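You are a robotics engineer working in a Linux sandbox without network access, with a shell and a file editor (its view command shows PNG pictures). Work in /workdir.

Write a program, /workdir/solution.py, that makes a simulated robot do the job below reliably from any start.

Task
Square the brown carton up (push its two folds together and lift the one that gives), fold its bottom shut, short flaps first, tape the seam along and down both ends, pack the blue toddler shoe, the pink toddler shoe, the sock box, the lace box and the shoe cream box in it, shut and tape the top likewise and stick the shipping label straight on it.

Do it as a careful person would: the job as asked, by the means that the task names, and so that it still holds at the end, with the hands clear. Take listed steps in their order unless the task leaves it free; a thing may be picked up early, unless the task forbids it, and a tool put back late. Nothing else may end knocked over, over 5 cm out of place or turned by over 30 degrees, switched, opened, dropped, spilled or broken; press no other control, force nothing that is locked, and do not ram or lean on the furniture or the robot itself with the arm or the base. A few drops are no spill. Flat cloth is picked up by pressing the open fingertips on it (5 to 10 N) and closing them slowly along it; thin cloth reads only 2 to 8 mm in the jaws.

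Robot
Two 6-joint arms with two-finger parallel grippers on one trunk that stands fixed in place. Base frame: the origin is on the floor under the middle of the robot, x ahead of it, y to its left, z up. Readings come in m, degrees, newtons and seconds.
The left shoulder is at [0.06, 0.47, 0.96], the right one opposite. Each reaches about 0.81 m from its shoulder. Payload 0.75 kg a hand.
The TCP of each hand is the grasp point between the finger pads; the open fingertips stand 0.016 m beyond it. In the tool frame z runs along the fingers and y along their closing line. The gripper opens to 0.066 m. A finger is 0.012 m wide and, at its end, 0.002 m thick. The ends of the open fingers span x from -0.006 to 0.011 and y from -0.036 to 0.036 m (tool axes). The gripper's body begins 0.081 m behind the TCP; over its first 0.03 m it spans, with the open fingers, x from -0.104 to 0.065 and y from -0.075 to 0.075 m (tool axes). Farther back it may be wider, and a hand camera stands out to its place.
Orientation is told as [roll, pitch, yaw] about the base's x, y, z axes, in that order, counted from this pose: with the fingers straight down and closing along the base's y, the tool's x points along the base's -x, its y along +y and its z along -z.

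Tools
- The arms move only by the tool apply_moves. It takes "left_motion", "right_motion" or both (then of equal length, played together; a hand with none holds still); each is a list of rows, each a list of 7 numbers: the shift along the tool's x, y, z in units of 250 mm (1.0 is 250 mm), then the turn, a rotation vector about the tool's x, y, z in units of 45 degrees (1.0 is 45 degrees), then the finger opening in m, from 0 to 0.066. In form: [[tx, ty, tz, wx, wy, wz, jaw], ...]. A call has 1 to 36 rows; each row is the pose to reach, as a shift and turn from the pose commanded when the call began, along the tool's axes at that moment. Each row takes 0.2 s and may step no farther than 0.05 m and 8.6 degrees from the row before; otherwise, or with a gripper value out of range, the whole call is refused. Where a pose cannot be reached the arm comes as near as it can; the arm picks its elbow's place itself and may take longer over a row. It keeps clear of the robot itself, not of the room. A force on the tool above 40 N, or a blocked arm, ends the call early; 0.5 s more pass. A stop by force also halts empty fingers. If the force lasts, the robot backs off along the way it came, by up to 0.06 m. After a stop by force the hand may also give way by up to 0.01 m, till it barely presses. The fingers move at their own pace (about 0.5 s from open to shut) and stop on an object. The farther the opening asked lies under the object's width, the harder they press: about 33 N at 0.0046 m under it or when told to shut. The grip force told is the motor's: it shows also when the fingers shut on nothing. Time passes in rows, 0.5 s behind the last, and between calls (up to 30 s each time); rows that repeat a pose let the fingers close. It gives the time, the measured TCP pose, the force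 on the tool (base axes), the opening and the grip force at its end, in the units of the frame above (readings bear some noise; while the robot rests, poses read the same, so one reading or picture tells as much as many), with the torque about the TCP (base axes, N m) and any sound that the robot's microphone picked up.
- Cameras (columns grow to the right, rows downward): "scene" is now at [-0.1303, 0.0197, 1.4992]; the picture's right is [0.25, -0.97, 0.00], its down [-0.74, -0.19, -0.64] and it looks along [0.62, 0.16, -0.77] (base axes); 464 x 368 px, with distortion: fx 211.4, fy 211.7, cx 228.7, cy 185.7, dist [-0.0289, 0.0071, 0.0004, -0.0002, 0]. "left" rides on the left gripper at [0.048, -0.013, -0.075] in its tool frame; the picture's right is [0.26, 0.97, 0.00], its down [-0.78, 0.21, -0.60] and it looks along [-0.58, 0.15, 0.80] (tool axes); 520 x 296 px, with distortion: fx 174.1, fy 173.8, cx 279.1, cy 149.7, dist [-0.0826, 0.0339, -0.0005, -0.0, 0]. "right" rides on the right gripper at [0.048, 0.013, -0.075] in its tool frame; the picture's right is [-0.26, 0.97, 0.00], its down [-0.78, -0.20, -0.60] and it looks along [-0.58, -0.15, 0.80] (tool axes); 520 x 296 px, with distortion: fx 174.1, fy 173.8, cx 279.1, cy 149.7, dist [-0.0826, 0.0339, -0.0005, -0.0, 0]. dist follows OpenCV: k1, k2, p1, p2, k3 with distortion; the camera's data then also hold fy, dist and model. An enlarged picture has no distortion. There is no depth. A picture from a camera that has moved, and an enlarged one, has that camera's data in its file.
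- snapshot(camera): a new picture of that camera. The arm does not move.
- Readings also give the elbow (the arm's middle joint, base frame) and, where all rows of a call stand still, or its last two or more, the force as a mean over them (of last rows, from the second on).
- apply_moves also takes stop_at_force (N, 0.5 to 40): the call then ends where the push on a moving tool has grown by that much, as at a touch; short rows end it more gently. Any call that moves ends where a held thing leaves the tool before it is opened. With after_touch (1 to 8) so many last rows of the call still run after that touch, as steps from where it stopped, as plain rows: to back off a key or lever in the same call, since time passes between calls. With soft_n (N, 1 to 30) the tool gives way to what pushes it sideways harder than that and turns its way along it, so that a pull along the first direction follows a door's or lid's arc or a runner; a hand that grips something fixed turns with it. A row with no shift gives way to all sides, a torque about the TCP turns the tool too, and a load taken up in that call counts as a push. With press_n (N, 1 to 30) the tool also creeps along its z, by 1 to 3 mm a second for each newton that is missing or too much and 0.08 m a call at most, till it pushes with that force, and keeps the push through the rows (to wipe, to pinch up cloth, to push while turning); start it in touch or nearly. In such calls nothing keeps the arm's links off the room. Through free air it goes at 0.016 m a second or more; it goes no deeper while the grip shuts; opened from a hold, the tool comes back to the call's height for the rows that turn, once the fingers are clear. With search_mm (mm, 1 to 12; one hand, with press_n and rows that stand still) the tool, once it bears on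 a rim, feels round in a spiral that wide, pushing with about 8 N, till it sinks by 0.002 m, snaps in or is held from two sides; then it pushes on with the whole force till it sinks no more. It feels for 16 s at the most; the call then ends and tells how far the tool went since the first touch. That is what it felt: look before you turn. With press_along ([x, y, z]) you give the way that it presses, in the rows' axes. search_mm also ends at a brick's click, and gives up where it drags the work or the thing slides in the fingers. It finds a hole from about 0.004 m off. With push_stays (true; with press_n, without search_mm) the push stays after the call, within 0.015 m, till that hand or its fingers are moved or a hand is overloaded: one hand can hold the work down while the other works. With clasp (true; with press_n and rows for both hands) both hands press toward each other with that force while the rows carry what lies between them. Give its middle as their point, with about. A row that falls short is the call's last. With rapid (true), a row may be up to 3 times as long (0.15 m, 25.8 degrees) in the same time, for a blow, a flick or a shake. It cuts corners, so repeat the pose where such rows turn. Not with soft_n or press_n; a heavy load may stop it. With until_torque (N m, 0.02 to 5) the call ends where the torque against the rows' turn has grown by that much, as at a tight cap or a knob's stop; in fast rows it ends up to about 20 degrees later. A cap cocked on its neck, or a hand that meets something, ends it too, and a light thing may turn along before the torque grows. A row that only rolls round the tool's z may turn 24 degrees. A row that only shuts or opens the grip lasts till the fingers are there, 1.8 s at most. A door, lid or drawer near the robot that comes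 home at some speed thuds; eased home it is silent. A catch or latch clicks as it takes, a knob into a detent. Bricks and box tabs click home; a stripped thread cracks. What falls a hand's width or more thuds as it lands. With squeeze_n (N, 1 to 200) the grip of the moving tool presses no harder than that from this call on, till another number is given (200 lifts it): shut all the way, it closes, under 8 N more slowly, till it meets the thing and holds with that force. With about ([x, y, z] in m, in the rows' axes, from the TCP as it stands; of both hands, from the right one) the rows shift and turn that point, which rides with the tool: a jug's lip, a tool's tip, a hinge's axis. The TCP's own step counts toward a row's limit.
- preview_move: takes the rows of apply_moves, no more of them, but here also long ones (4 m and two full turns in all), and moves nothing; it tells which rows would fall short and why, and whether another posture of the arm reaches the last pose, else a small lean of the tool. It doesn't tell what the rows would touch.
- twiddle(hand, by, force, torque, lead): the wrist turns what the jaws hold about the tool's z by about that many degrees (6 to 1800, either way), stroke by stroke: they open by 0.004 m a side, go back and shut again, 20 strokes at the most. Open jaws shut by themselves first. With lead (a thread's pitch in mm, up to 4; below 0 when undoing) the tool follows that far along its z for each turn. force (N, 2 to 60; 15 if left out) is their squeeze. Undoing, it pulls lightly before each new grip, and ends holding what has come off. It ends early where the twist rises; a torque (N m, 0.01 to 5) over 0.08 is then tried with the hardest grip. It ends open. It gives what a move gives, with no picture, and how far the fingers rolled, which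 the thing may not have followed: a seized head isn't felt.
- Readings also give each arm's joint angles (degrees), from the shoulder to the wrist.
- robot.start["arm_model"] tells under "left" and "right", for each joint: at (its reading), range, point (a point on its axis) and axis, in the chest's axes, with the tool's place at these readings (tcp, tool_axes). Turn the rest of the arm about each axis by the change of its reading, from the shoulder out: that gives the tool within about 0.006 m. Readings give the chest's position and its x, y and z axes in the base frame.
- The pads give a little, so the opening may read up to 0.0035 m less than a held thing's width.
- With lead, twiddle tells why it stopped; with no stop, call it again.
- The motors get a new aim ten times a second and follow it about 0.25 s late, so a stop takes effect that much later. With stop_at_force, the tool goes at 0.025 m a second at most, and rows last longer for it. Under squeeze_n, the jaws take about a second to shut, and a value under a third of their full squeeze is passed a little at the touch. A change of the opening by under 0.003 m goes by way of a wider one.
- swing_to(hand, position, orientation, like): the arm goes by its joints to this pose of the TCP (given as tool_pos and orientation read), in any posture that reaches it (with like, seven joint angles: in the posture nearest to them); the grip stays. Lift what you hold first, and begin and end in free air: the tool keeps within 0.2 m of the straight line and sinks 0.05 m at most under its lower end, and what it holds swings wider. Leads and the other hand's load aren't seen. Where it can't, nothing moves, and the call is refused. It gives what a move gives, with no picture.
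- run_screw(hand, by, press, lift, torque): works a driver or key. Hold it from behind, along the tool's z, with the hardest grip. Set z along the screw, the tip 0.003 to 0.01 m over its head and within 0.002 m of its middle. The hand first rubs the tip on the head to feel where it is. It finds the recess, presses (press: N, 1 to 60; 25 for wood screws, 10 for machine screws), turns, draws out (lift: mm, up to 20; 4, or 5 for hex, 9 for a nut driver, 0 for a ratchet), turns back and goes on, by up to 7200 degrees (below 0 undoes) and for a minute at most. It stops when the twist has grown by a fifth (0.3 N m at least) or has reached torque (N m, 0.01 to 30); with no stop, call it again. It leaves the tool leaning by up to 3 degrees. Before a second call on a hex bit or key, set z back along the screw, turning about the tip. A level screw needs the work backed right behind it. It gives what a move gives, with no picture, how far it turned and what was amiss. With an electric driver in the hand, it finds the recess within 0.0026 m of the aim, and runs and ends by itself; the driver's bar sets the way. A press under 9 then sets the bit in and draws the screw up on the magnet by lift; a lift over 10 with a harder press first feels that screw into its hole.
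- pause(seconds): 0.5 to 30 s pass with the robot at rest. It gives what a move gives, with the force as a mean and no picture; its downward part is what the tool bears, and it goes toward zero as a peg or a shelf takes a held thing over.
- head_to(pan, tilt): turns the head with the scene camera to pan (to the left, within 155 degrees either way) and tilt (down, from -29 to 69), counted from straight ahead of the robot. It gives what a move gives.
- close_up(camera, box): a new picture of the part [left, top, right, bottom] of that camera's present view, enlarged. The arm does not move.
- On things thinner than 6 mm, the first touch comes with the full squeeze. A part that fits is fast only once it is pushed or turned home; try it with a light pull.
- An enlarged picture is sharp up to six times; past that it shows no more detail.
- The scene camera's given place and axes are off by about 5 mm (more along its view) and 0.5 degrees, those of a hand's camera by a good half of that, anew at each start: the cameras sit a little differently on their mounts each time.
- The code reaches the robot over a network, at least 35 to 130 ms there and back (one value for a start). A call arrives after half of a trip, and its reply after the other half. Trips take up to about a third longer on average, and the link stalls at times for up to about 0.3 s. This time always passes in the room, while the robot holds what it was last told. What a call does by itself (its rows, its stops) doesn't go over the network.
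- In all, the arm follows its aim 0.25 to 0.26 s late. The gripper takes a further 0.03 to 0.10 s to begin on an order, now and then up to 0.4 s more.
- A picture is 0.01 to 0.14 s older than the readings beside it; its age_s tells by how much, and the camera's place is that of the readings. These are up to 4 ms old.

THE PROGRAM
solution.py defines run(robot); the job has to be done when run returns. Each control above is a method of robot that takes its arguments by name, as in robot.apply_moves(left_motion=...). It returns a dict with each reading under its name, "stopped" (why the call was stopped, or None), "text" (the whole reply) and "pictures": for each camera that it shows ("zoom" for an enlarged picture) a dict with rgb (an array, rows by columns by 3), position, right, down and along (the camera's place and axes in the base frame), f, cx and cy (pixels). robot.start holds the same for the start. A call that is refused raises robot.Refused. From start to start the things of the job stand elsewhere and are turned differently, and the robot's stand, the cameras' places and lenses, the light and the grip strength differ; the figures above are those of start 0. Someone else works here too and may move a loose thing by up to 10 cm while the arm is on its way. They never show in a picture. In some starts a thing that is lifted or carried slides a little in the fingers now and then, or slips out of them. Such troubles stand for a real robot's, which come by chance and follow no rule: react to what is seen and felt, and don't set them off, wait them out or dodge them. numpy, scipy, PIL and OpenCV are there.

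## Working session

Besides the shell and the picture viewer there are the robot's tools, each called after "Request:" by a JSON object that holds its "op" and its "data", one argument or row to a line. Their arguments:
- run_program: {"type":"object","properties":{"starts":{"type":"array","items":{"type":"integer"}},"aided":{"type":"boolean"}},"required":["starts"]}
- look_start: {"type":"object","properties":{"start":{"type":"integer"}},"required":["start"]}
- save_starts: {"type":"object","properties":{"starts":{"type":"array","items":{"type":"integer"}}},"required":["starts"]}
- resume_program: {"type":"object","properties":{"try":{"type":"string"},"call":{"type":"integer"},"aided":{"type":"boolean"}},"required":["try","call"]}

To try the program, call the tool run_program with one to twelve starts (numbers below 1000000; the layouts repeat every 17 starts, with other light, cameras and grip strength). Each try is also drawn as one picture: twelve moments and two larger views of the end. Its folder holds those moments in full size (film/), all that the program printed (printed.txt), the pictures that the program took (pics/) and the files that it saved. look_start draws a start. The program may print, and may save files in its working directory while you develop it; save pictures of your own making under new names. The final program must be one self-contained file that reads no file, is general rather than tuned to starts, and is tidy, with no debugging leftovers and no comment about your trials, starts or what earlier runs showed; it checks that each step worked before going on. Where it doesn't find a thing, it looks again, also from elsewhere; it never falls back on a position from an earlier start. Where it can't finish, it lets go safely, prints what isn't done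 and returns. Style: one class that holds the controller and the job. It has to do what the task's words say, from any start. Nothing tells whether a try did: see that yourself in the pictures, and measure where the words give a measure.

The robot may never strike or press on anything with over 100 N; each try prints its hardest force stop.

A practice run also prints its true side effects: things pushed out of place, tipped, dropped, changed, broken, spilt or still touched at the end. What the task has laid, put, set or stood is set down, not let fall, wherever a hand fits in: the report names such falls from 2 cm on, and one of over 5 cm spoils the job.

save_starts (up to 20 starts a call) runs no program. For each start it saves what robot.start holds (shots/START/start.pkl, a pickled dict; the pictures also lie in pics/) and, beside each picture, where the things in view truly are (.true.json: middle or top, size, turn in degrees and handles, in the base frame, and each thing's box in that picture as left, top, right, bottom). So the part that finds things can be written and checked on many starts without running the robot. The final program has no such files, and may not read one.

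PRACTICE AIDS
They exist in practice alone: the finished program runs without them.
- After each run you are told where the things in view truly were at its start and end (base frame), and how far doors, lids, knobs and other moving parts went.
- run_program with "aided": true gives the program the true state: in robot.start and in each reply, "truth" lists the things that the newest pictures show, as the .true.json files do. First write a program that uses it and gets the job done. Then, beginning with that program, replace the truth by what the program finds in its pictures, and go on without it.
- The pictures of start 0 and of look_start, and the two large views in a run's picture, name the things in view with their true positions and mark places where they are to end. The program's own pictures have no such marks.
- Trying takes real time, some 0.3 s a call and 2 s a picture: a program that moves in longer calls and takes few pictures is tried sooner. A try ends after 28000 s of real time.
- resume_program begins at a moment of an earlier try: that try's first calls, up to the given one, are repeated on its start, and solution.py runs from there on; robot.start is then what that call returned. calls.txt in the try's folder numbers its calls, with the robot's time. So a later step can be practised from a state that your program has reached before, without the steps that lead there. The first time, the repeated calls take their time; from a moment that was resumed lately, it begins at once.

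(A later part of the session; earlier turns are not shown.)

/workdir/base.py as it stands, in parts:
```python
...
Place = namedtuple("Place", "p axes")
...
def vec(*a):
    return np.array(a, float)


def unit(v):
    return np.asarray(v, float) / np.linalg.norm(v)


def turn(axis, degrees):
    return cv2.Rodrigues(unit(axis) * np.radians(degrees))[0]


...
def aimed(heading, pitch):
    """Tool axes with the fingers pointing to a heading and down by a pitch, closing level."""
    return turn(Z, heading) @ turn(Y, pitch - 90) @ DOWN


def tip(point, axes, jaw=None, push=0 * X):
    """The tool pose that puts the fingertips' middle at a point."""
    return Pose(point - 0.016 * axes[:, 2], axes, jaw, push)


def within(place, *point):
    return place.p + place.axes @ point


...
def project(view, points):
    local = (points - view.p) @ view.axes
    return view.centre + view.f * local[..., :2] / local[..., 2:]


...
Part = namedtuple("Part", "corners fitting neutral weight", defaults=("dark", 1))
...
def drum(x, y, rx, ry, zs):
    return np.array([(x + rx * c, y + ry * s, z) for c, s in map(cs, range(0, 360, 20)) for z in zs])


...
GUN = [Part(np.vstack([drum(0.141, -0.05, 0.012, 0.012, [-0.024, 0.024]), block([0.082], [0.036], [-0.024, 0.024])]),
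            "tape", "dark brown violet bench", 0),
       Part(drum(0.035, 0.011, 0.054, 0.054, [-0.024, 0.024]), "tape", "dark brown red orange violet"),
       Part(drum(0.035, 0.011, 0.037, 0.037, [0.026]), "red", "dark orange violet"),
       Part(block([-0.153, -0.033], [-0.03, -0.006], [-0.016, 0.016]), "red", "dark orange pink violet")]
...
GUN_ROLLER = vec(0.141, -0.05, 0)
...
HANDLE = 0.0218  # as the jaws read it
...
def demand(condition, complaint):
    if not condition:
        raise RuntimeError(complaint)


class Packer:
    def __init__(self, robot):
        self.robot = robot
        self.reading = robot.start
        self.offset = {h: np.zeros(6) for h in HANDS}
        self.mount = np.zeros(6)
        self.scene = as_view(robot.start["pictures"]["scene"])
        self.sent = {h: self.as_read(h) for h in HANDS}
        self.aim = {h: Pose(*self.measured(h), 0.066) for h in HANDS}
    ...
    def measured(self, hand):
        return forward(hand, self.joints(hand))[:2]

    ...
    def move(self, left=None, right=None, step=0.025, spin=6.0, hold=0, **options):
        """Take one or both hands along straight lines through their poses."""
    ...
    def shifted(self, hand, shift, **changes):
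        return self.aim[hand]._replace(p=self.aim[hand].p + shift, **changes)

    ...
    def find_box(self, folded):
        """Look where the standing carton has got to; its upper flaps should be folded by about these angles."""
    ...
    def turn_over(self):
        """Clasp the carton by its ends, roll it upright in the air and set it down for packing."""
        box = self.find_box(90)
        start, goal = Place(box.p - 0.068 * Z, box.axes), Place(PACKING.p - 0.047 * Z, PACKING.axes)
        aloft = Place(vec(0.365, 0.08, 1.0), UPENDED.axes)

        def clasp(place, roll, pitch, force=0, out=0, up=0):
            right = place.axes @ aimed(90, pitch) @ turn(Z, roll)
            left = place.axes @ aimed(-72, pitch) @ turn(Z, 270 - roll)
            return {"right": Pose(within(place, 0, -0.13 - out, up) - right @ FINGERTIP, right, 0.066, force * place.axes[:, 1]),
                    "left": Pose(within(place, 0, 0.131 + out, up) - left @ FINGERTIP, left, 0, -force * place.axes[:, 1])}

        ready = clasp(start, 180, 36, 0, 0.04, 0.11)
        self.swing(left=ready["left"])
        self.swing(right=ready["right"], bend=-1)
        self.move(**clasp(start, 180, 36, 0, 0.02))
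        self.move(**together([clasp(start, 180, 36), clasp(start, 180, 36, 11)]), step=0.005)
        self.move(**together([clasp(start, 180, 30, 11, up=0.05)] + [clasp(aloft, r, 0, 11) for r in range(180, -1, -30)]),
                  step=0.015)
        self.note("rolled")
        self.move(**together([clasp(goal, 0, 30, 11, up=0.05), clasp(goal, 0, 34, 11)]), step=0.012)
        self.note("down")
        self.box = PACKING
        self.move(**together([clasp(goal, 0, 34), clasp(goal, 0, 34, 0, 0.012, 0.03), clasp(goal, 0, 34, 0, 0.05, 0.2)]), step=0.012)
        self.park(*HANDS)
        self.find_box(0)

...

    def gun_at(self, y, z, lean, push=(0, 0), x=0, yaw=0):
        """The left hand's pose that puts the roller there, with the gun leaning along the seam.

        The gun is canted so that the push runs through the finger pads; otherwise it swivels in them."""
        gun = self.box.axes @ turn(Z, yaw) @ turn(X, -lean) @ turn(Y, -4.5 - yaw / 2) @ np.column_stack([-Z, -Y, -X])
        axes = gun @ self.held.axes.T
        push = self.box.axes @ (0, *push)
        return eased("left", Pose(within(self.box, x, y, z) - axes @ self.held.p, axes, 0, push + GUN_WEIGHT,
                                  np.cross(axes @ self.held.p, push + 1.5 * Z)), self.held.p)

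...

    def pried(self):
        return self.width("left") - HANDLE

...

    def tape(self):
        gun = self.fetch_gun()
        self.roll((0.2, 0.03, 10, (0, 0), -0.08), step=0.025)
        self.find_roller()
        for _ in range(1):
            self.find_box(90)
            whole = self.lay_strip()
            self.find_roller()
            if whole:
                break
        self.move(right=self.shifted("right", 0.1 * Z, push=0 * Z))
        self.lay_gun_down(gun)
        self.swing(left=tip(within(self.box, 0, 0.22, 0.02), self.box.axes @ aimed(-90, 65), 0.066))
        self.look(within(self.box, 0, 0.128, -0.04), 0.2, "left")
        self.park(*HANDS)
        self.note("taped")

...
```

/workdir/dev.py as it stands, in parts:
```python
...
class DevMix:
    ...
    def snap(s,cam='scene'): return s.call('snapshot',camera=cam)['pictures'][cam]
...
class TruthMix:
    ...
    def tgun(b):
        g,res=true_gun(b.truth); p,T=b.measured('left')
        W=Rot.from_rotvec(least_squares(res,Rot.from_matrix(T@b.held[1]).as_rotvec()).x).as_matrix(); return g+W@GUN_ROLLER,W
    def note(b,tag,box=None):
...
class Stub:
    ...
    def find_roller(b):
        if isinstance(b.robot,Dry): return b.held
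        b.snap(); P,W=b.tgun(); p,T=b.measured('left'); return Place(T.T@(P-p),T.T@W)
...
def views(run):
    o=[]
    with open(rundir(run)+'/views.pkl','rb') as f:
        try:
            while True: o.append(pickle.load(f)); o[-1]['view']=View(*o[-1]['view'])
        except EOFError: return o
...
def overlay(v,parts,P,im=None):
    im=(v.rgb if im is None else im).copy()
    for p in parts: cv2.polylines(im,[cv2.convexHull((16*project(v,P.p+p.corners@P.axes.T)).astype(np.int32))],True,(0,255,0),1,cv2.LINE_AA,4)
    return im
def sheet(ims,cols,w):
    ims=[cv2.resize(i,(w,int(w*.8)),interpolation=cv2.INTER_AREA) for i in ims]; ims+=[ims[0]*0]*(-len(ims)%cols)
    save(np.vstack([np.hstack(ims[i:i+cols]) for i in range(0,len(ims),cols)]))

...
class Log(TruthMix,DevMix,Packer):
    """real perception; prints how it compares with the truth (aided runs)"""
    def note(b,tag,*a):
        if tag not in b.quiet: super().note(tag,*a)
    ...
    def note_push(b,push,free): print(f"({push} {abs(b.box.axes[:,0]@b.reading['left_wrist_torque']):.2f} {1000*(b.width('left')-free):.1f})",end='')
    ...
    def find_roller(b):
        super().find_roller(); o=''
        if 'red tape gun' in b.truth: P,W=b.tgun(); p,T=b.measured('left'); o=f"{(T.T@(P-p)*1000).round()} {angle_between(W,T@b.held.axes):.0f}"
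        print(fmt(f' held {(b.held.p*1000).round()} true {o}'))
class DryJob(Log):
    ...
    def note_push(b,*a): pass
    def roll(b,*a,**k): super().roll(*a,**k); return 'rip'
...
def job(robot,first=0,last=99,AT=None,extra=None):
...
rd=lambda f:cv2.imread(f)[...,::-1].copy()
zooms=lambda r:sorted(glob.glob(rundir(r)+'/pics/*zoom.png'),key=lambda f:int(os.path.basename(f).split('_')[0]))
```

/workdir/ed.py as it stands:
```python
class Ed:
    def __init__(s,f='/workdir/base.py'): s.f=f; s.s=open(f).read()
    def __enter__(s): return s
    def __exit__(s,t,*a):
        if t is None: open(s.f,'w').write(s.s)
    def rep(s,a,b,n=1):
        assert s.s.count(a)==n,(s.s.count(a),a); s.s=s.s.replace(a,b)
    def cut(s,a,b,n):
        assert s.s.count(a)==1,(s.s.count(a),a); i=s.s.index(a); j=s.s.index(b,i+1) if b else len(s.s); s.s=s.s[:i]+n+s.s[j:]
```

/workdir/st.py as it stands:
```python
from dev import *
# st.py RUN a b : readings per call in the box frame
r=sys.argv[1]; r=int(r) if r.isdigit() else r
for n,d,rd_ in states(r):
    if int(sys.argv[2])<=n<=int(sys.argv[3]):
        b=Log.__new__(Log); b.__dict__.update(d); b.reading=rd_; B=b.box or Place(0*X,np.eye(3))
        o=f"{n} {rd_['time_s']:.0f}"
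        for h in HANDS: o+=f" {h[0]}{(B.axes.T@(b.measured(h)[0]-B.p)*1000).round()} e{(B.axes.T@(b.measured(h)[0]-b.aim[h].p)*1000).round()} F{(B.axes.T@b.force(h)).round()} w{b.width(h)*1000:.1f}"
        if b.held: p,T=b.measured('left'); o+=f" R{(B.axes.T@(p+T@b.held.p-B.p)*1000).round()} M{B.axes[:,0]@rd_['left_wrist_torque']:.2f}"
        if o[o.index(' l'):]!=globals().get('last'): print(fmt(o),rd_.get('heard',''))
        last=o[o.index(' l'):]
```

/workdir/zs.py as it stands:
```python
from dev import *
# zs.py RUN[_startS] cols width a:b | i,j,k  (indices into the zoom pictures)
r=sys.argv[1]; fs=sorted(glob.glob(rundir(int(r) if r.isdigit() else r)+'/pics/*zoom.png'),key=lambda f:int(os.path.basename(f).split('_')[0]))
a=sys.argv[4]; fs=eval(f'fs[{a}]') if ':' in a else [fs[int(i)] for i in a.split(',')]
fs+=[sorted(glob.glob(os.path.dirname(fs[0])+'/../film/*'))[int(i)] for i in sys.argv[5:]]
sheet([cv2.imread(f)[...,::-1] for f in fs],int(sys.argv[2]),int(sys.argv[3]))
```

View /workdir/pics/a.png

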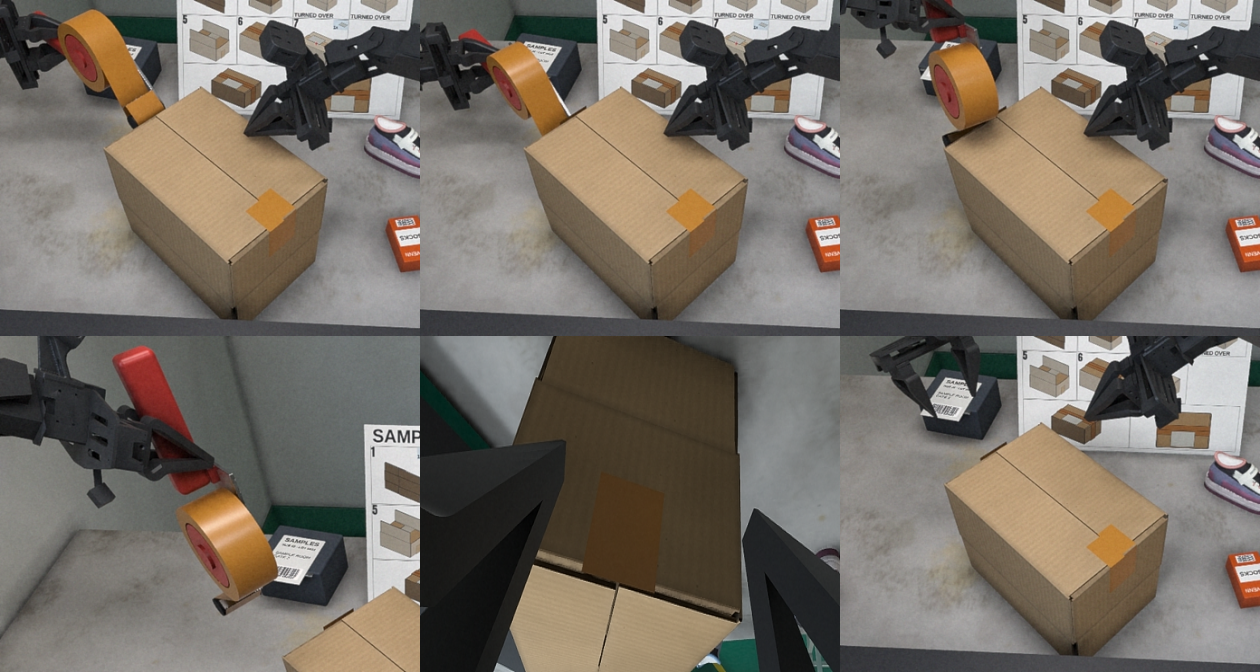

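```bash
cd /workdir && python st.py 98 372 379; echo; python st.py 95 370 378; ls runs/095_start8; grep -n "" runs/095_start8/calls.txt | sed -n 370,378p | cut -c1-200
```

```text
372 698 l[3 -227 173] e[7 9 1] F[1 -7 -6] w23.1 r[24 32 20] e[9 3 10] F[3 3 17] w64.6 R[9 -124 10] M-0.81 rip
373 702 l[-6 -168 193] e[-2 -6 5] F[3 -5 3] w22.1 r[24 32 20] e[9 3 10] F[2 3 18] w64.6 R[2 -87 17] M0.39 rip
375 707 l[-5 -166 191] e[-2 -4 3] F[4 -4 4] w22.1 r[70 -5 21] e[-1 3 11] F[-0 2 25] w0.0 R[2 -85 16] M0.39 
376 709 l[-6 -91 210] e[-2 -4 5] F[3 -3 6] w22.4 r[70 -5 21] e[-1 3 11] F[-0 1 23] w0.0 R[1 -66 18] M0.26 
377 713 l[-5 2 212] e[-2 -4 6] F[3 -2 5] w22.4 r[70 -5 21] e[-1 3 11] F[-0 0 24] w0.0 R[2 13 19] M0.23 snap
378 716 l[-3 95 213] e[0 -5 7] F[-3 -3 5] w21.8 r[70 -5 21] e[-1 2 11] F[0 1 24] w0.0 R[3 91 20] M-0.02 

370 695 l[10 -213 203] e[-2 -4 0] F[-1 1 -6] w22.4 r[24 32 20] e[9 3 10] F[2 3 17] w64.6 R[0 -139 25] M0.13 
372 698 l[10 -171 191] e[-2 -6 3] F[4 -4 4] w21.8 r[24 32 20] e[9 3 10] F[1 3 17] w64.6 R[1 -89 16] M0.32 rip
374 703 l[10 -169 190] e[-2 -4 2] F[3 -4 3] w22.1 r[70 -6 21] e[-1 2 11] F[1 2 24] w0.0 R[0 -87 15] M0.32 
375 710 l[10 4 209] e[-2 -5 5] F[3 -1 5] w21.8 r[71 -6 21] e[-0 2 10] F[-0 1 26] w0.0 R[1 -8 17] M-0.09 rip, rip, rip
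376 718 l[11 180 177] e[-0 -4 -2] F[-3 -3 -0] w23.1 r[71 -6 21] e[-0 2 11] F[1 2 25] w0.0 R[-2 90 7] M-0.42 rip, rip, rip, rip
377 720 l[12 210 170] e[0 -3 -5] F[-4 -4 -1] w23.1 r[71 -6 21] e[-0 2 11] F[-0 1 25] w0.0 R[-3 110 5] M-0.22 rip
calls.txt
film
film.png
log.txt
pics
printed.txt
solution.py
state2.pkl
views.pkl
370:370 695.0 s apply_moves
371:371 695.0 s close_up
372:372 698.3 s apply_moves
373:373 698.4 s close_up
374:374 702.6 s apply_moves
375:375 710.5 s apply_moves
376:376 718.4 s apply_moves
377:377 720.2 s apply_moves
378:378 720.2 s close_up
```

```bash
cd /workdir && python - <<'E'
from dev import *
a=zooms(98); b=zooms(95)
print([os.path.basename(f) for f in a],[os.path.basename(f) for f in b])
sheet([rd(f) for f in (a[0],a[1],a[2],b[1],b[2],b[3])],3,460)
E
```

```text
['400_zoom.png', '420_zoom.png', '422_zoom.png', '427_zoom.png', '430_zoom.png', '432_zoom.png', '437_zoom.png', '444_zoom.png', '447_zoom.png', '456_zoom.png', '457_zoom.png'] ['399_zoom.png', '416_zoom.png', '418_zoom.png', '420_zoom.png', '425_zoom.png', '439_zoom.png', '441_zoom.png', '444_zoom.png', '454_zoom.png', '455_zoom.png']
```

View /workdir/pics/a.png

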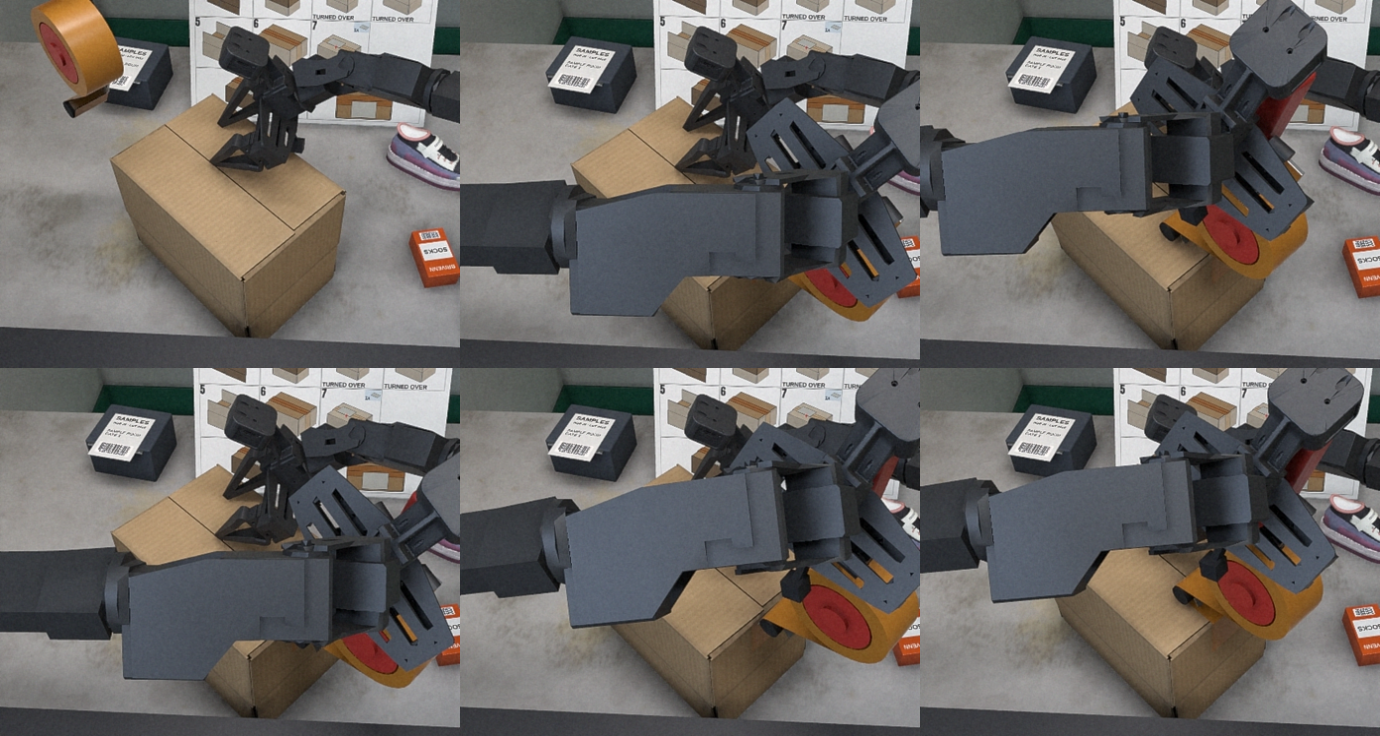

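```bash
cd /workdir && cp solution.py sol_tape.py && cat > solution.py <<'E'
import sys
sys.path.insert(0,'/workdir')
from dev import *
def ex(b):
    y=-0.08
    for tag,lean,f,x,step in (('slow',3,8.5,0,0.002),('light',3,4.5,0,0.007),('x+12',3,8.5,0.012,0.007),('same',5,8.5,0,0.007),('lean30',30,8.5,0,0.007),('x-15',30,8.5,-0.015,0.007)):
        print(tag,end=': ')
        b.roll((y,0.0125,lean,(0,-f),x)); print('|',end='')
        for i in range(2):
            y+=0.016; b.roll((y,0.0125,lean,(0,-f),x),step=step); print('|',end='')
        b.note('',b.box)
def run(robot): job(robot,6,5,('098_start8',376),ex)
E
sed -n 372,378p runs/098_start8/calls.txt
```

```text
372 697.9 s close_up
373 702.3 s apply_moves
374 702.4 s close_up
375 706.6 s apply_moves
376 709.4 s apply_moves
377 713.0 s apply_moves
378 716.4 s apply_moves
```

Request:
{"op": "resume_program", "data": {
  "try": "098_start8",
  "call": 376,
  "aided": true
}}

```text
start 8: the program ran to its end; ended at 735 s after 26 calls; force stops 0; side effects: pk carton back bottom is still touched; pk gun is still touched; picture: runs/099_start8/film.png
truly, at the start (base frame, m): blue toddler shoe middle [0.275, -0.291, 0.781], turned 180.0 degrees; brown carton inside top [0.421, 0.277, 0.828], turned -100.0 degrees; pink toddler shoe middle [0.538, -0.223, 0.781], turned -116.0 degrees; sock box middle [0.354, -0.202, 0.756], turned 101.0 degrees; lace box middle [0.338, -0.096, 0.752], turned -157.0 degrees; shoe cream box middle [0.44, -0.072, 0.757], turned 133.0 degrees; shipping label middle [0.697, 0.328, 0.815], turned -101.0 degrees; brown carton right bottom flap middle [0.341, 0.077, 0.745], turned to -0.0 degrees (shut 90.0, open 0.0); brown carton back bottom flap middle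 [0.344, 0.118, 0.752], turned to 0.0 degrees (shut 90.0, open 0.0); brown carton back wall middle [0.441, 0.101, 0.752], turned to 178.0 degrees (shut 90.0, open 0.0); brown carton back top flap middle [0.539, 0.085, 0.752], turned to 0.0 degrees (shut 90.0, open 0.0); brown carton front bottom flap middle [0.372, 0.285, 0.742], turned to 0.0 degrees (shut 90.0, open 0.0); brown carton left bottom flap middle [0.383, 0.324, 0.749], turned to 0.0 degrees (shut 90.0, open 0.0); brown carton left wall middle [0.476, 0.308, 0.749], turned to 2.0 degrees (shut 90.0, open 0.0); carton leaflet middle [0.737, -0.011, 0.873], turned -90.0 degrees; brown carton front top flap middle [0.567, 0.252, 0.742], turned to 0.0 degrees (shut 90.0, open 0.0)
truly, at the end (base frame, m): brown carton middle [0.283, 0.15, 0.881], turned -133.0 degrees; blue toddler shoe middle [0.275, -0.291, 0.781], turned 180.0 degrees; brown carton inside top [0.347, 0.091, 0.931], turned -133.0 degrees; pink toddler shoe middle [0.538, -0.223, 0.781], turned -116.0 degrees; sock box middle [0.354, -0.202, 0.756], turned 101.0 degrees; lace box middle [0.596, -0.352, 0.752], turned 180.0 degrees; shoe cream box middle [0.448, -0.354, 0.757], turned -104.0 degrees; shipping label middle [0.697, 0.328, 0.815], turned -101.0 degrees; brown carton back bottom flap middle [0.382, 0.064, 0.937], turned to 90.3 degrees (shut 90.0, open 0.0); brown carton back wall middle [0.413, 0.034, 0.881], turned to 88.7 degrees (shut 90.0, open 0.0); red tape gun middle [0.414, 0.222, 1.095], turned -165.0 degrees; brown carton right bottom flap middle [0.29, 0.032, 0.933], turned to 90.0 degrees (shut 90.0, open 0.0); brown carton left bottom flap middle [0.406, 0.153, 0.933], turned to 90.0 degrees (shut 90.0, open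 0.0); brown carton front bottom flap middle [0.315, 0.12, 0.937], turned to 90.3 degrees (shut 90.0, open 0.0); brown carton right wall middle [0.262, -0.001, 0.881], turned to 91.3 degrees (shut 90.0, open 0.0); brown carton back top flap middle [0.414, 0.034, 0.783], turned to -1.2 degrees (shut 90.0, open 0.0)
truly, parts that move: brown carton right bottom flap turns from 90 (shut) to 0 (open) degrees: -0 at the start, -0 to 90 on the way, 90 at the end; brown carton back bottom flap turns from 90 (shut) to 0 (open) degrees: 0 at the start, 0 to 90.3 on the way, 90.3 at the end; brown carton back wall turns from 90 (shut) to 0 (open) degrees: 178 at the start, 88.6 to 178 on the way, 88.7 at the end; brown carton back top flap turns from 90 (shut) to 0 (open) degrees: 0 at the start, -1.2 to 0 on the way, -1.2 at the end; brown carton front bottom flap turns from 90 (shut) to 0 (open) degrees: 0 at the start, 0 to 90.3 on the way, 90.3 at the end; brown carton left bottom flap turns from 90 (shut) to 0 (open) degrees: 0 at the start, 0 to 90 on the way, 90 at the end; brown carton left wall turns from 90 (shut) to 0 (open) degrees: 2 at the start, 2 to 2 on the way, 2 at the end; brown carton front top flap turns from 90 (shut) to 0 (open) degrees: 0 at the start, 0 to 4.7 on the way, 2.3 at the end
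END 402
```

```bash
cd /workdir; ./lg 99; python zs.py 99 3 420 -3:
```

```text
099_start8
slow: |||[382] e[-3 -5 4] F[4 -3 6] w22 roller[-24 -37 13] lean-1 side-2 inhand[167 42 99] M0.23 w22.4
light: |||[386] L e[-1 -4 5] F[4 -3 3] w22 roller[-20 -2 13] lean-1 side-2 inhand[166 44 102] M0.14 w22.4
x+12: !! 387 heard snap
|||[390] L e[-2 -5 3] F[4 -3 5] w22 roller[-23 29 13] lean-1 side-6 inhand[173 43 89] M0.25 w22.4
same: |||[394] L e[-2 -5 4] F[4 -1 6] w22 roller[-30 62 13] lean1 side-5 inhand[171 44 93] M0.24 w22.4
lean30: |||[398] e[-1 -4 -2] F[-3 -3 -0] w22 roller[-69 82 16] lean31 side-17 inhand[188 26 61] M-0.29 w22.1
x-15: |||[402] e[-1 -4 -4] F[-4 -4 -1] w22 roller[-87 113 17] lean32 side-18 inhand[189 24 58] M-0.27 w22.1
```

```bash
cd /workdir && sed -i 's/turn(Y, -4.5 - yaw \/ 2)/turn(Y, -self.cant - yaw \/ 2)/; s/^class Packer:$/class Packer:\n    cant = 4.5\n/' base.py && cat > solution.py <<'E'
import sys
sys.path.insert(0,'/workdir')
from dev import *
def ex(b):
    y=-0.075
    b.roll((y,0.025,3))
    def true_held():
        b.snap(); P,W=b.tgun(); p,T=b.measured('left'); b.held=Place(T.T@(P-p),T.T@W)
    true_held()
    for tag,cant,f,x in (('c12',12,8,0),('c12',12,8,0),('c18',18,8,-0.01),('c24',24,8,-0.01),('c12',12,8,0),('c12',12,8,0.008)):
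        print(tag,end=': '); b.cant=cant
        if y<-0.07: b.roll((y,0.025,3))
        b.roll((y,0.0125,3,(0,-f),x)); print('|',end='')
        for i in range(2):
            y+=0.016; b.roll((y,0.0125,3,(0,-f),x)); print('|',end='')
        b.note('',b.box)
def run(robot): job(robot,6,5,('098_start8',376),ex)
E
```

```text
(no output)
```

Request:
{"op": "resume_program", "data": {
  "try": "098_start8",
  "call": 376,
  "aided": true
}}

```text
start 8: the program ran to its end; ended at 736 s after 29 calls; force stops 0; side effects: pk carton back bottom is still touched; pk gun is still touched; picture: runs/100_start8/film.png
truly, at the start (base frame, m): blue toddler shoe middle [0.275, -0.291, 0.781], turned 180.0 degrees; brown carton inside top [0.421, 0.277, 0.828], turned -100.0 degrees; pink toddler shoe middle [0.538, -0.223, 0.781], turned -116.0 degrees; sock box middle [0.354, -0.202, 0.756], turned 101.0 degrees; lace box middle [0.338, -0.096, 0.752], turned -157.0 degrees; shoe cream box middle [0.44, -0.072, 0.757], turned 133.0 degrees; shipping label middle [0.697, 0.328, 0.815], turned -101.0 degrees; brown carton right bottom flap middle [0.341, 0.077, 0.745], turned to -0.0 degrees (shut 90.0, open 0.0); brown carton back bottom flap middle [0.344, 0.118, 0.752], turned to 0.0 degrees (shut 90.0, open 0.0); brown carton back wall middle [0.441, 0.101, 0.752], turned to 178.0 degrees (shut 90.0, open 0.0); brown carton back top flap middle [0.539, 0.085, 0.752], turned to 0.0 degrees (shut 90.0, open 0.0); brown carton front bottom flap middle [0.372, 0.285, 0.742], turned to 0.0 degrees (shut 90.0, open 0.0); brown carton left bottom flap middle [0.383, 0.324, 0.749], turned to 0.0 degrees (shut 90.0, open 0.0); brown carton left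 wall middle [0.476, 0.308, 0.749], turned to 2.0 degrees (shut 90.0, open 0.0); carton leaflet middle [0.737, -0.011, 0.873], turned -90.0 degrees; brown carton front top flap middle [0.567, 0.252, 0.742], turned to 0.0 degrees (shut 90.0, open 0.0)
truly, at the end (base frame, m): brown carton middle [0.284, 0.149, 0.881], turned -133.0 degrees; blue toddler shoe middle [0.275, -0.291, 0.781], turned 180.0 degrees; brown carton inside top [0.347, 0.09, 0.931], turned -133.0 degrees; pink toddler shoe middle [0.538, -0.223, 0.781], turned -116.0 degrees; sock box middle [0.354, -0.202, 0.756], turned 101.0 degrees; lace box middle [0.596, -0.352, 0.752], turned 180.0 degrees; shoe cream box middle [0.448, -0.354, 0.757], turned -104.0 degrees; shipping label middle [0.697, 0.328, 0.815], turned -101.0 degrees; brown carton back bottom flap middle [0.382, 0.063, 0.937], turned to 90.3 degrees (shut 90.0, open 0.0); brown carton back wall middle [0.414, 0.034, 0.881], turned to 88.7 degrees (shut 90.0, open 0.0); red tape gun middle [0.389, 0.157, 1.091], turned -52.0 degrees; brown carton right bottom flap middle [0.291, 0.031, 0.933], turned to 90.0 degrees (shut 90.0, open 0.0); brown carton left bottom flap middle [0.406, 0.152, 0.933], turned to 90.0 degrees (shut 90.0, open 0.0); brown carton front bottom flap middle [0.315, 0.12, 0.937], turned to 90.3 degrees (shut 90.0, open 0.0); brown carton right wall middle [0.262, -0.001, 0.881], turned to 91.3 degrees (shut 90.0, open 0.0); brown carton back top flap middle [0.414, 0.034, 0.783], turned to -0.9 degrees (shut 90.0, open 0.0)
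truly, parts that move: brown carton right bottom flap turns from 90 (shut) to 0 (open) degrees: -0 at the start, -0 to 90 on the way, 90 at the end; brown carton back bottom flap turns from 90 (shut) to 0 (open) degrees: 0 at the start, 0 to 90.3 on the way, 90.3 at the end; brown carton back wall turns from 90 (shut) to 0 (open) degrees: 178 at the start, 88.7 to 178 on the way, 88.7 at the end; brown carton back top flap turns from 90 (shut) to 0 (open) degrees: 0 at the start, -1.3 to 0 on the way, -0.9 at the end; brown carton front bottom flap turns from 90 (shut) to 0 (open) degrees: 0 at the start, 0 to 90.3 on the way, 90.3 at the end; brown carton left bottom flap turns from 90 (shut) to 0 (open) degrees: 0 at the start, 0 to 90 on the way, 90 at the end; brown carton left wall turns from 90 (shut) to 0 (open) degrees: 2 at the start, 2 to 2 on the way, 2 at the end; brown carton front top flap turns from 90 (shut) to 0 (open) degrees: 0 at the start, 0 to 0 on the way, 0 at the end
END 405
```

```bash
cd /workdir; ./lg 100; python zs.py 100 2 560 -2:
```

```text
100_start8
c12: r |r |r |[385] e[-3 -5 2] F[3 -3 3] w22 roller[2 -43 16] lean3 side12 inhand[161 30 116] M0.17 w21.8
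c12: ||r |[389] L e[-2 -4 2] F[3 -3 4] w22 roller[2 -10 16] lean3 side12 inhand[161 30 115] M0.19 w21.8
c18: |||[393] L e[-2 -3 -1] F[4 -3 3] w22 roller[11 23 18] lean3 side24 inhand[149 31 131] M0.15 w21.8
c24: |||[397] L e[-3 -2 -2] F[1 -0 1] w22 roller[9 54 20] lean4 side30 inhand[148 29 130] M0.19 w21.8
c12: |||[401] L e[-1 -4 1] F[3 -1 1] w22 roller[22 87 17] lean3 side18 inhand[150 32 131] M0.12 w21.8
c12: !! 402 heard snap
|||[405] e[-0 -5 -0] F[-4 -1 1] w22 roller[31 119 17] lean3 side18 inhand[149 33 130] M0.16 w21.8
```

View /workdir/pics/a.png

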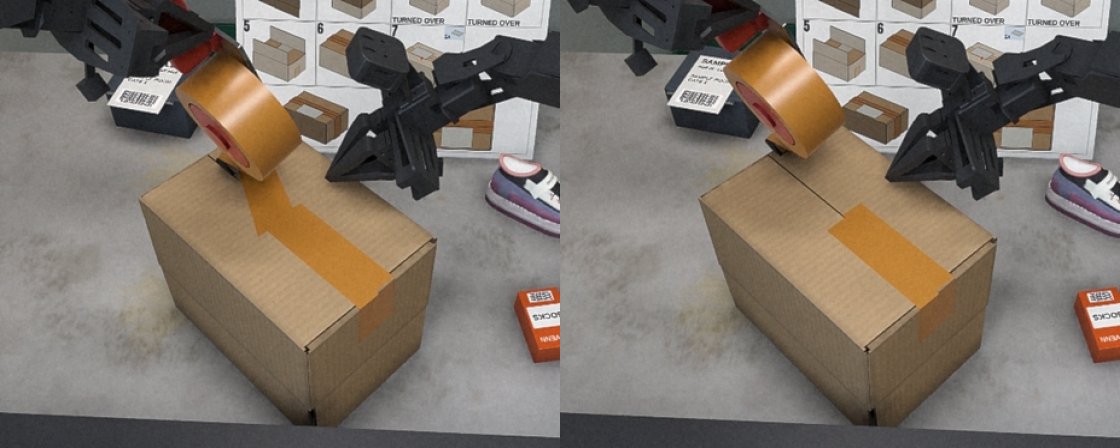

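```bash
cd /workdir
cat > gf.py <<'E'
from dev import *
L=[]
for r in ('088_start14','091_start8','092_start8','095_start8','097_start8','098_start8'):
    try: V=views(r)
    except Exception as e: print(r,e); continue
    L+=[(r,v) for v in V if v['who']=='find_roller']
ims=[]
for r,v in L:
    b=Log.__new__(Log); b.truth=v['truth']; b.held=Place(*v['held']); q=v['q']
    b.joints=lambda h:q[h]; b.settle=lambda *a:0; b.look=lambda *a:v['view']
    print(r,v['n'],end='')
    try: b.find_roller()
    except Exception as e: print(e); continue
    p,T=b.measured('left'); G=Place(p+T@b.held.p-T@b.held.axes@GUN_ROLLER,T@b.held.axes)
    im=overlay(v['view'],GUN+[Part(drum(0.141,-0.05,0.0125,0.0125,[-0.025,0.025]),'')],G)
    c=project(v['view'],within(G,0.03,0,0)).astype(int); im=cv2.copyMakeBorder(im,300,300,300,300,0)[c[1]+70:c[1]+530,c[0]+12:c[0]+587]
    ims.append(im)
sheet(ims[:2]+ims[-7:],3,520)
E
python gf.py
```

```text
088_start14 323held [136 44 139] true [145 43 129] 6
088_start14 365held [168 44 93] true [169 48 86] 3
091_start8 353held [150 32 119] true [155 30 115] 1
091_start8 358held [144 30 122] true [152 29 116] 3
091_start8 402held [145 33 132] true [148 41 127] 4
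092_start8 351held [148 32 120] true [154 30 117] 1
095_start8 396held [144 32 131] true [149 38 126] 3
097_start8 384held [173 32 95] true [178 30 93] 2
097_start8 400held [174 32 94] true [174 43 91] 4
098_start8 382held [164 32 106] true [171 32 101] 2
098_start8 398held [167 32 103] true [168 46 98] 5
```

View /workdir/pics/a.png

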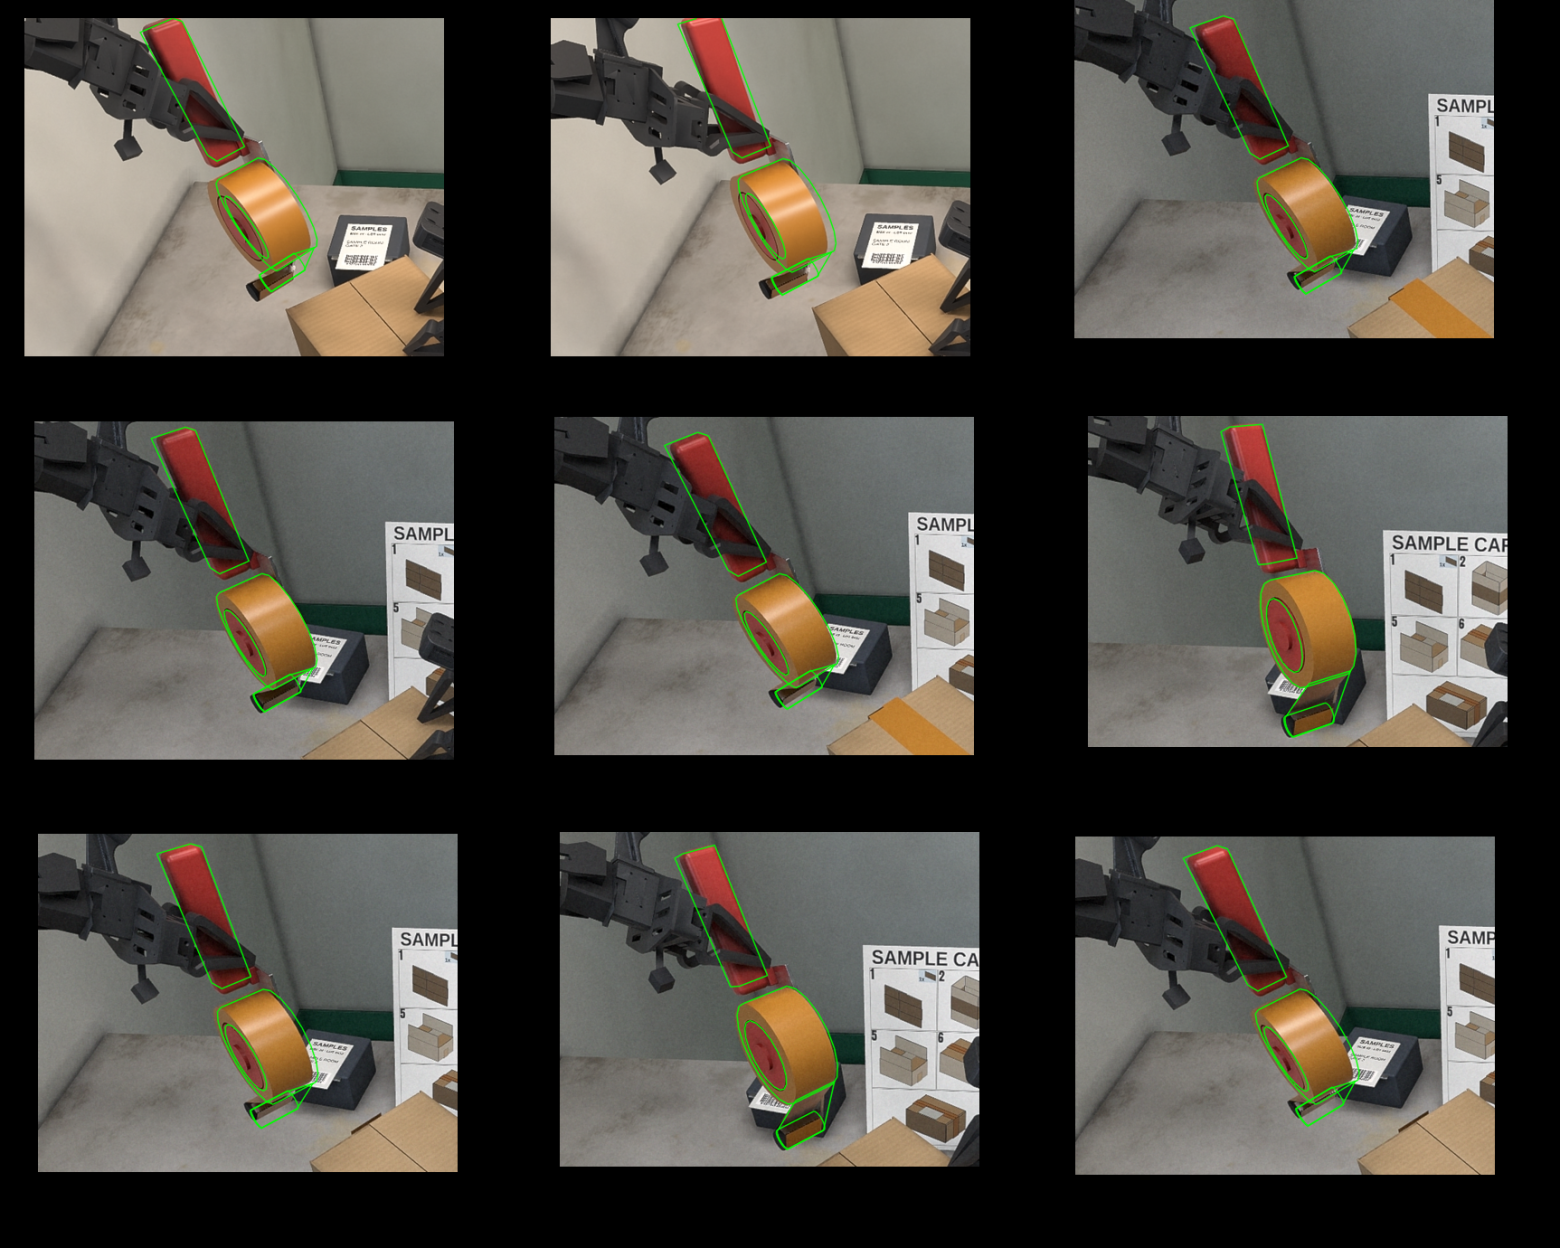

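```bash
cd /workdir && python - <<'E'
from ed import Ed
with Ed() as e:
    e.rep('class Packer:\n    cant = 4.5\n\n','class Packer:\n')
    e.cut('    def gun_at(self','        push = self.box.axes @ (0, *push)','''    def gun_at(self, y, z, lean, push=(0, 0), x=0, yaw=0, cant=10):
        """The left hand's pose that puts the roller there, with the gun leaning along the seam.

        The gun is canted so that the push runs through the finger pads; otherwise it swivels in them."""
        gun = self.box.axes @ turn(Z, yaw) @ turn(X, -lean) @ turn(Y, -cant) @ np.column_stack([-Z, -Y, -X])
        axes = gun @ self.held.axes.T
''')
    e.cut('    def pried(self):','    def tape(self):','''    def tape_near_end(self):
        """Roll up the near end, harder or farther to a side till tape is heard to unroll."""
        def on_end(z, push, x, out=0):
            return -0.141 - out, z, 120 * z - 20, (push, 0), x - 0.005, -8, 0

        for push, x in ((6, 0), (8, 0), (10, 0), (9, -0.013), (9, 0.013), (12, 0), (12, -0.02), (12, 0.02)):
            self.roll(on_end(-0.07, 0, x, 0.013), step=0.025)
            if "rip" in self.roll(on_end(-0.07, push, x), on_end(-0.038, push, x)):
                self.note_push(push, HANDLE)
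                self.roll(on_end(0.004, push, x))
                self.note("end", self.box)
                return x
            self.note_push(push, HANDLE)
        raise RuntimeError("the tape does not stick")

    def press_on(self, way, push, x):
        """Roll through (y, z, lean), seeking the seam to both sides where no tape unrolls; tell where it was found."""
        back = np.r_[-0.008 * unit(push), 0]
        for point in way:
            heard = self.roll((*point, push, x))
            for aside in (0.012, -0.024, 0.036, -0.048):
                if "rip" not in heard:
                    heard += self.roll((*point + back, (0, 0), x), (*point + back, (0, 0), x + aside),
                                       (*point, 1.2 * vec(*push), x + aside))
                    x += aside
                    self.note(f"seek {x:.3f}", self.box)
            demand("rip" in heard and "snap" not in heard, "the tape has left the seam")
        self.note("end", self.box)
        return x

    def lay_strip(self):
        """Tape up the near end, along the seam and down the far end, and cut the tape off there."""
        self.roll((0.08, 0.07, -15, (0, 0), -0.08), (-0.11, 0.07, -15, (0, 0), -0.08), (-0.165, 0.04, -15), step=0.025)
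        x = self.tape_near_end() / 2
        self.roll((-0.138, 0.04, -12, (0, 0), x), (-0.104, 0.036, -12, (0, 0), x))
        x = self.press_on([vec(-0.102, 0.015, -12), vec(-0.073, 0.015, -17)], (0, -8), x)
        if self.aim["right"].jaw:
            aside = tip(within(self.box, 0.062, 0, 0.02), self.box.axes @ aimed(140, 40), 0)
            self.move(right=[self.shifted("right", 0.02 * Z, push=0 * Z), aside, aside._replace(p=aside.p - 0.02 * Z, push=-19 * Z)])
        x = self.press_on(np.linspace((-0.04, 0.015, 3), (0.12, 0.015, 13), 5), (0, -8), x)
        self.roll((0.135, 0.025, 22, (0, 0), x), (0.165, 0.025, 25))
        self.find_roller()
        self.roll((0.165, 0.015, 60), (0.162, 0, 88), (0.15, -0.006, 91), step=0.012)
        self.note("over", self.box)
        x = self.press_on([vec(0.141, -0.008, 91), vec(0.141, -0.036, 91), vec(0.141, -0.064, 90)], (-6.5, 0), x / 2)
        for lean in (55, 46, 38, 30, 22):
            if "snap" in self.roll((0.143, -0.064, lean, (-3.5, 0), x), step=0.01):
                break
        self.note("cut", self.box)
        self.roll((0.16, -0.045, lean), (0.17, 0.02, 20), (0.2, 0.03, 10, (0, 0), -0.08), step=0.025)

''')
    e.rep('''        for _ in range(1):
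            self.find_box(90)
            whole = self.lay_strip()
            self.find_roller()
            if whole:
                break
''','''        self.find_box(90)
        self.lay_strip()
        self.find_roller()
''')
E
cp sol_tape.py solution.py; export OMP_NUM_THREADS=1; python dryall.py 2>&1 | tail -20
```

```text
0:  moves 5
1:  moves 4
2:  moves 2
3:  moves 2
4:  moves 2
5:  moves 3
6:  moves 2
7:  moves 3
8:  moves 2
9:  moves 1
10:  moves 1
11:  moves 2
12:  moves 3
13: ERR wall shut 0.019
ERR wall tape 0.017 moves 3
14: ERR wall shut 0.02
ERR wall tape 0.019 moves 1
15:  moves 2
16:  moves 2
```

Request:
{"op": "resume_program", "data": {
  "try": "092_start8",
  "call": 352,
  "aided": true
}}

```text
start 8: the program ran to its end; ended at 741 s after 38 calls; force stops 0; side effects: pk carton back bottom is still touched; pk gun is still touched; picture: runs/101_start8/film.png
truly, at the start (base frame, m): blue toddler shoe middle [0.275, -0.291, 0.781], turned 180.0 degrees; brown carton inside top [0.421, 0.277, 0.828], turned -100.0 degrees; pink toddler shoe middle [0.538, -0.223, 0.781], turned -116.0 degrees; sock box middle [0.354, -0.202, 0.756], turned 101.0 degrees; lace box middle [0.338, -0.096, 0.752], turned -157.0 degrees; shoe cream box middle [0.44, -0.072, 0.757], turned 133.0 degrees; shipping label middle [0.697, 0.328, 0.815], turned -101.0 degrees; brown carton right bottom flap middle [0.341, 0.077, 0.745], turned to -0.0 degrees (shut 90.0, open 0.0); brown carton back bottom flap middle [0.344, 0.118, 0.752], turned to 0.0 degrees (shut 90.0, open 0.0); brown carton back wall middle [0.441, 0.101, 0.752], turned to 178.0 degrees (shut 90.0, open 0.0); brown carton back top flap middle [0.539, 0.085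, 0.752], turned to 0.0 degrees (shut 90.0, open 0.0); brown carton front bottom flap middle [0.372, 0.285, 0.742], turned to 0.0 degrees (shut 90.0, open 0.0); brown carton left bottom flap middle [0.383, 0.324, 0.749], turned to 0.0 degrees (shut 90.0, open 0.0); brown carton left wall middle [0.476, 0.308, 0.749], turned to 2.0 degrees (shut 90.0, open 0.0); carton leaflet middle [0.737, -0.011, 0.873], turned -90.0 degrees; brown carton front top flap middle [0.567, 0.252, 0.742], turned to 0.0 degrees (shut 90.0, open 0.0)
truly, at the end (base frame, m): brown carton middle [0.284, 0.146, 0.881], turned -132.0 degrees; blue toddler shoe middle [0.275, -0.291, 0.781], turned 180.0 degrees; brown carton inside top [0.348, 0.087, 0.931], turned -132.0 degrees; pink toddler shoe middle [0.538, -0.223, 0.781], turned -116.0 degrees; sock box middle [0.354, -0.202, 0.756], turned 101.0 degrees; lace box middle [0.596, -0.352, 0.752], turned 180.0 degrees; shoe cream box middle [0.448, -0.354, 0.757], turned -104.0 degrees; shipping label middle [0.697, 0.328, 0.815], turned -101.0 degrees; brown carton back bottom flap middle [0.383, 0.061, 0.937], turned to 90.3 degrees (shut 90.0, open 0.0); brown carton back wall middle [0.415, 0.031, 0.881], turned to 88.6 degrees (shut 90.0, open 0.0); red tape gun middle [0.496, 0.326, 0.909], turned -144.0 degrees; brown carton right bottom flap middle [0.292, 0.028, 0.933], turned to 90.0 degrees (shut 90.0, open 0.0); brown carton left bottom flap middle [0.407, 0.15, 0.933], turned to 90.0 degrees (shut 90.0, open 0.0); brown carton front bottom flap middle [0.316, 0.116, 0.937], turned to 90.2 degrees (shut 90.0, open 0.0); brown carton right wall middle [0.264, -0.005, 0.881], turned to 91.4 degrees (shut 90.0, open 0.0); brown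 carton left wall middle [0.435, 0.182, 0.881], turned to 91.4 degrees (shut 90.0, open 0.0)
truly, parts that move: brown carton right bottom flap turns from 90 (shut) to 0 (open) degrees: -0 at the start, -0 to 90 on the way, 90 at the end; brown carton back bottom flap turns from 90 (shut) to 0 (open) degrees: 0 at the start, 0 to 90.3 on the way, 90.3 at the end; brown carton back wall turns from 90 (shut) to 0 (open) degrees: 178 at the start, 88.6 to 178 on the way, 88.6 at the end; brown carton back top flap turns from 90 (shut) to 0 (open) degrees: 0 at the start, 0 to 0 on the way, 0 at the end; brown carton front bottom flap turns from 90 (shut) to 0 (open) degrees: 0 at the start, 0 to 90.3 on the way, 90.2 at the end; brown carton left bottom flap turns from 90 (shut) to 0 (open) degrees: 0 at the start, 0 to 90 on the way, 90 at the end; brown carton left wall turns from 90 (shut) to 0 (open) degrees: 2 at the start, 2 to 91.4 on the way, 91.4 at the end; brown carton front top flap turns from 90 (shut) to 0 (open) degrees: 0 at the start, 0 to 4.6 on the way, 0.1 at the end
ERR RuntimeError('the tape has left the seam') ['ex:5', 'lay 390
```

```bash
cd /workdir; ./lg 101; python zs.py 101 2 560 -2:
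```

```text
101_start8
(6 0.59 1.7)r (8 0.90 1.7)r [361] end e[6 10 -2] F[1 -5 -8] w24 roller[12 -142 -10] lean-14 side5 inhand[147 3 129] M-0.90 w23.5
r r [365] end L e[-2 -4 1] F[3 -4 3] w22 roller[9 -70 15] lean-18 side12 inhand[149 33 123] M0.35 w21.8
rr r r r r [373] seek 0.012 e[0 -4 5] F[1 0 9] w22 roller[26 121 15] lean13 side14 inhand[148 33 129] M0.03 w21.8
[374] end L e[0 -4 5] F[1 0 9] w22 roller[26 121 15] lean13 side14 inhand[148 33 129] M0.03 w21.8
held [141 32 133] true [148 33 128] 1
[379] over L e[3 -6 1] F[-0 1 -2] w22 roller[-4 144 -8] lean92 side8 inhand[148 36 130] M0.40 w21.8
r r [384] seek 0.018 e[5 -9 -2] F[4 13 -7] w24 roller[-22 133 -70] lean92 side-6 inhand[171 39 100] M0.63 w23.5
[386] seek -0.006 e[7 -12 -2] F[4 13 -8] w24 roller[-50 132 -70] lean93 side-8 inhand[173 38 96] M0.69 w23.5
[388] seek 0.030 L e[6 -12 -3] F[4 13 -6] w24 roller[-21 134 -71] lean93 side-10 inhand[175 39 90] M0.61 w23.5
[390] seek -0.018 e[7 -16 -3] F[3 12 -8] w24 roller[-69 131 -71] lean93 side-11 inhand[175 38 92] M0.71 w23.5
ERR RuntimeError('the tape has left the seam') ['ex:5', 'lay_strip:1191', 'press_on:1173', 'demand:439']
```

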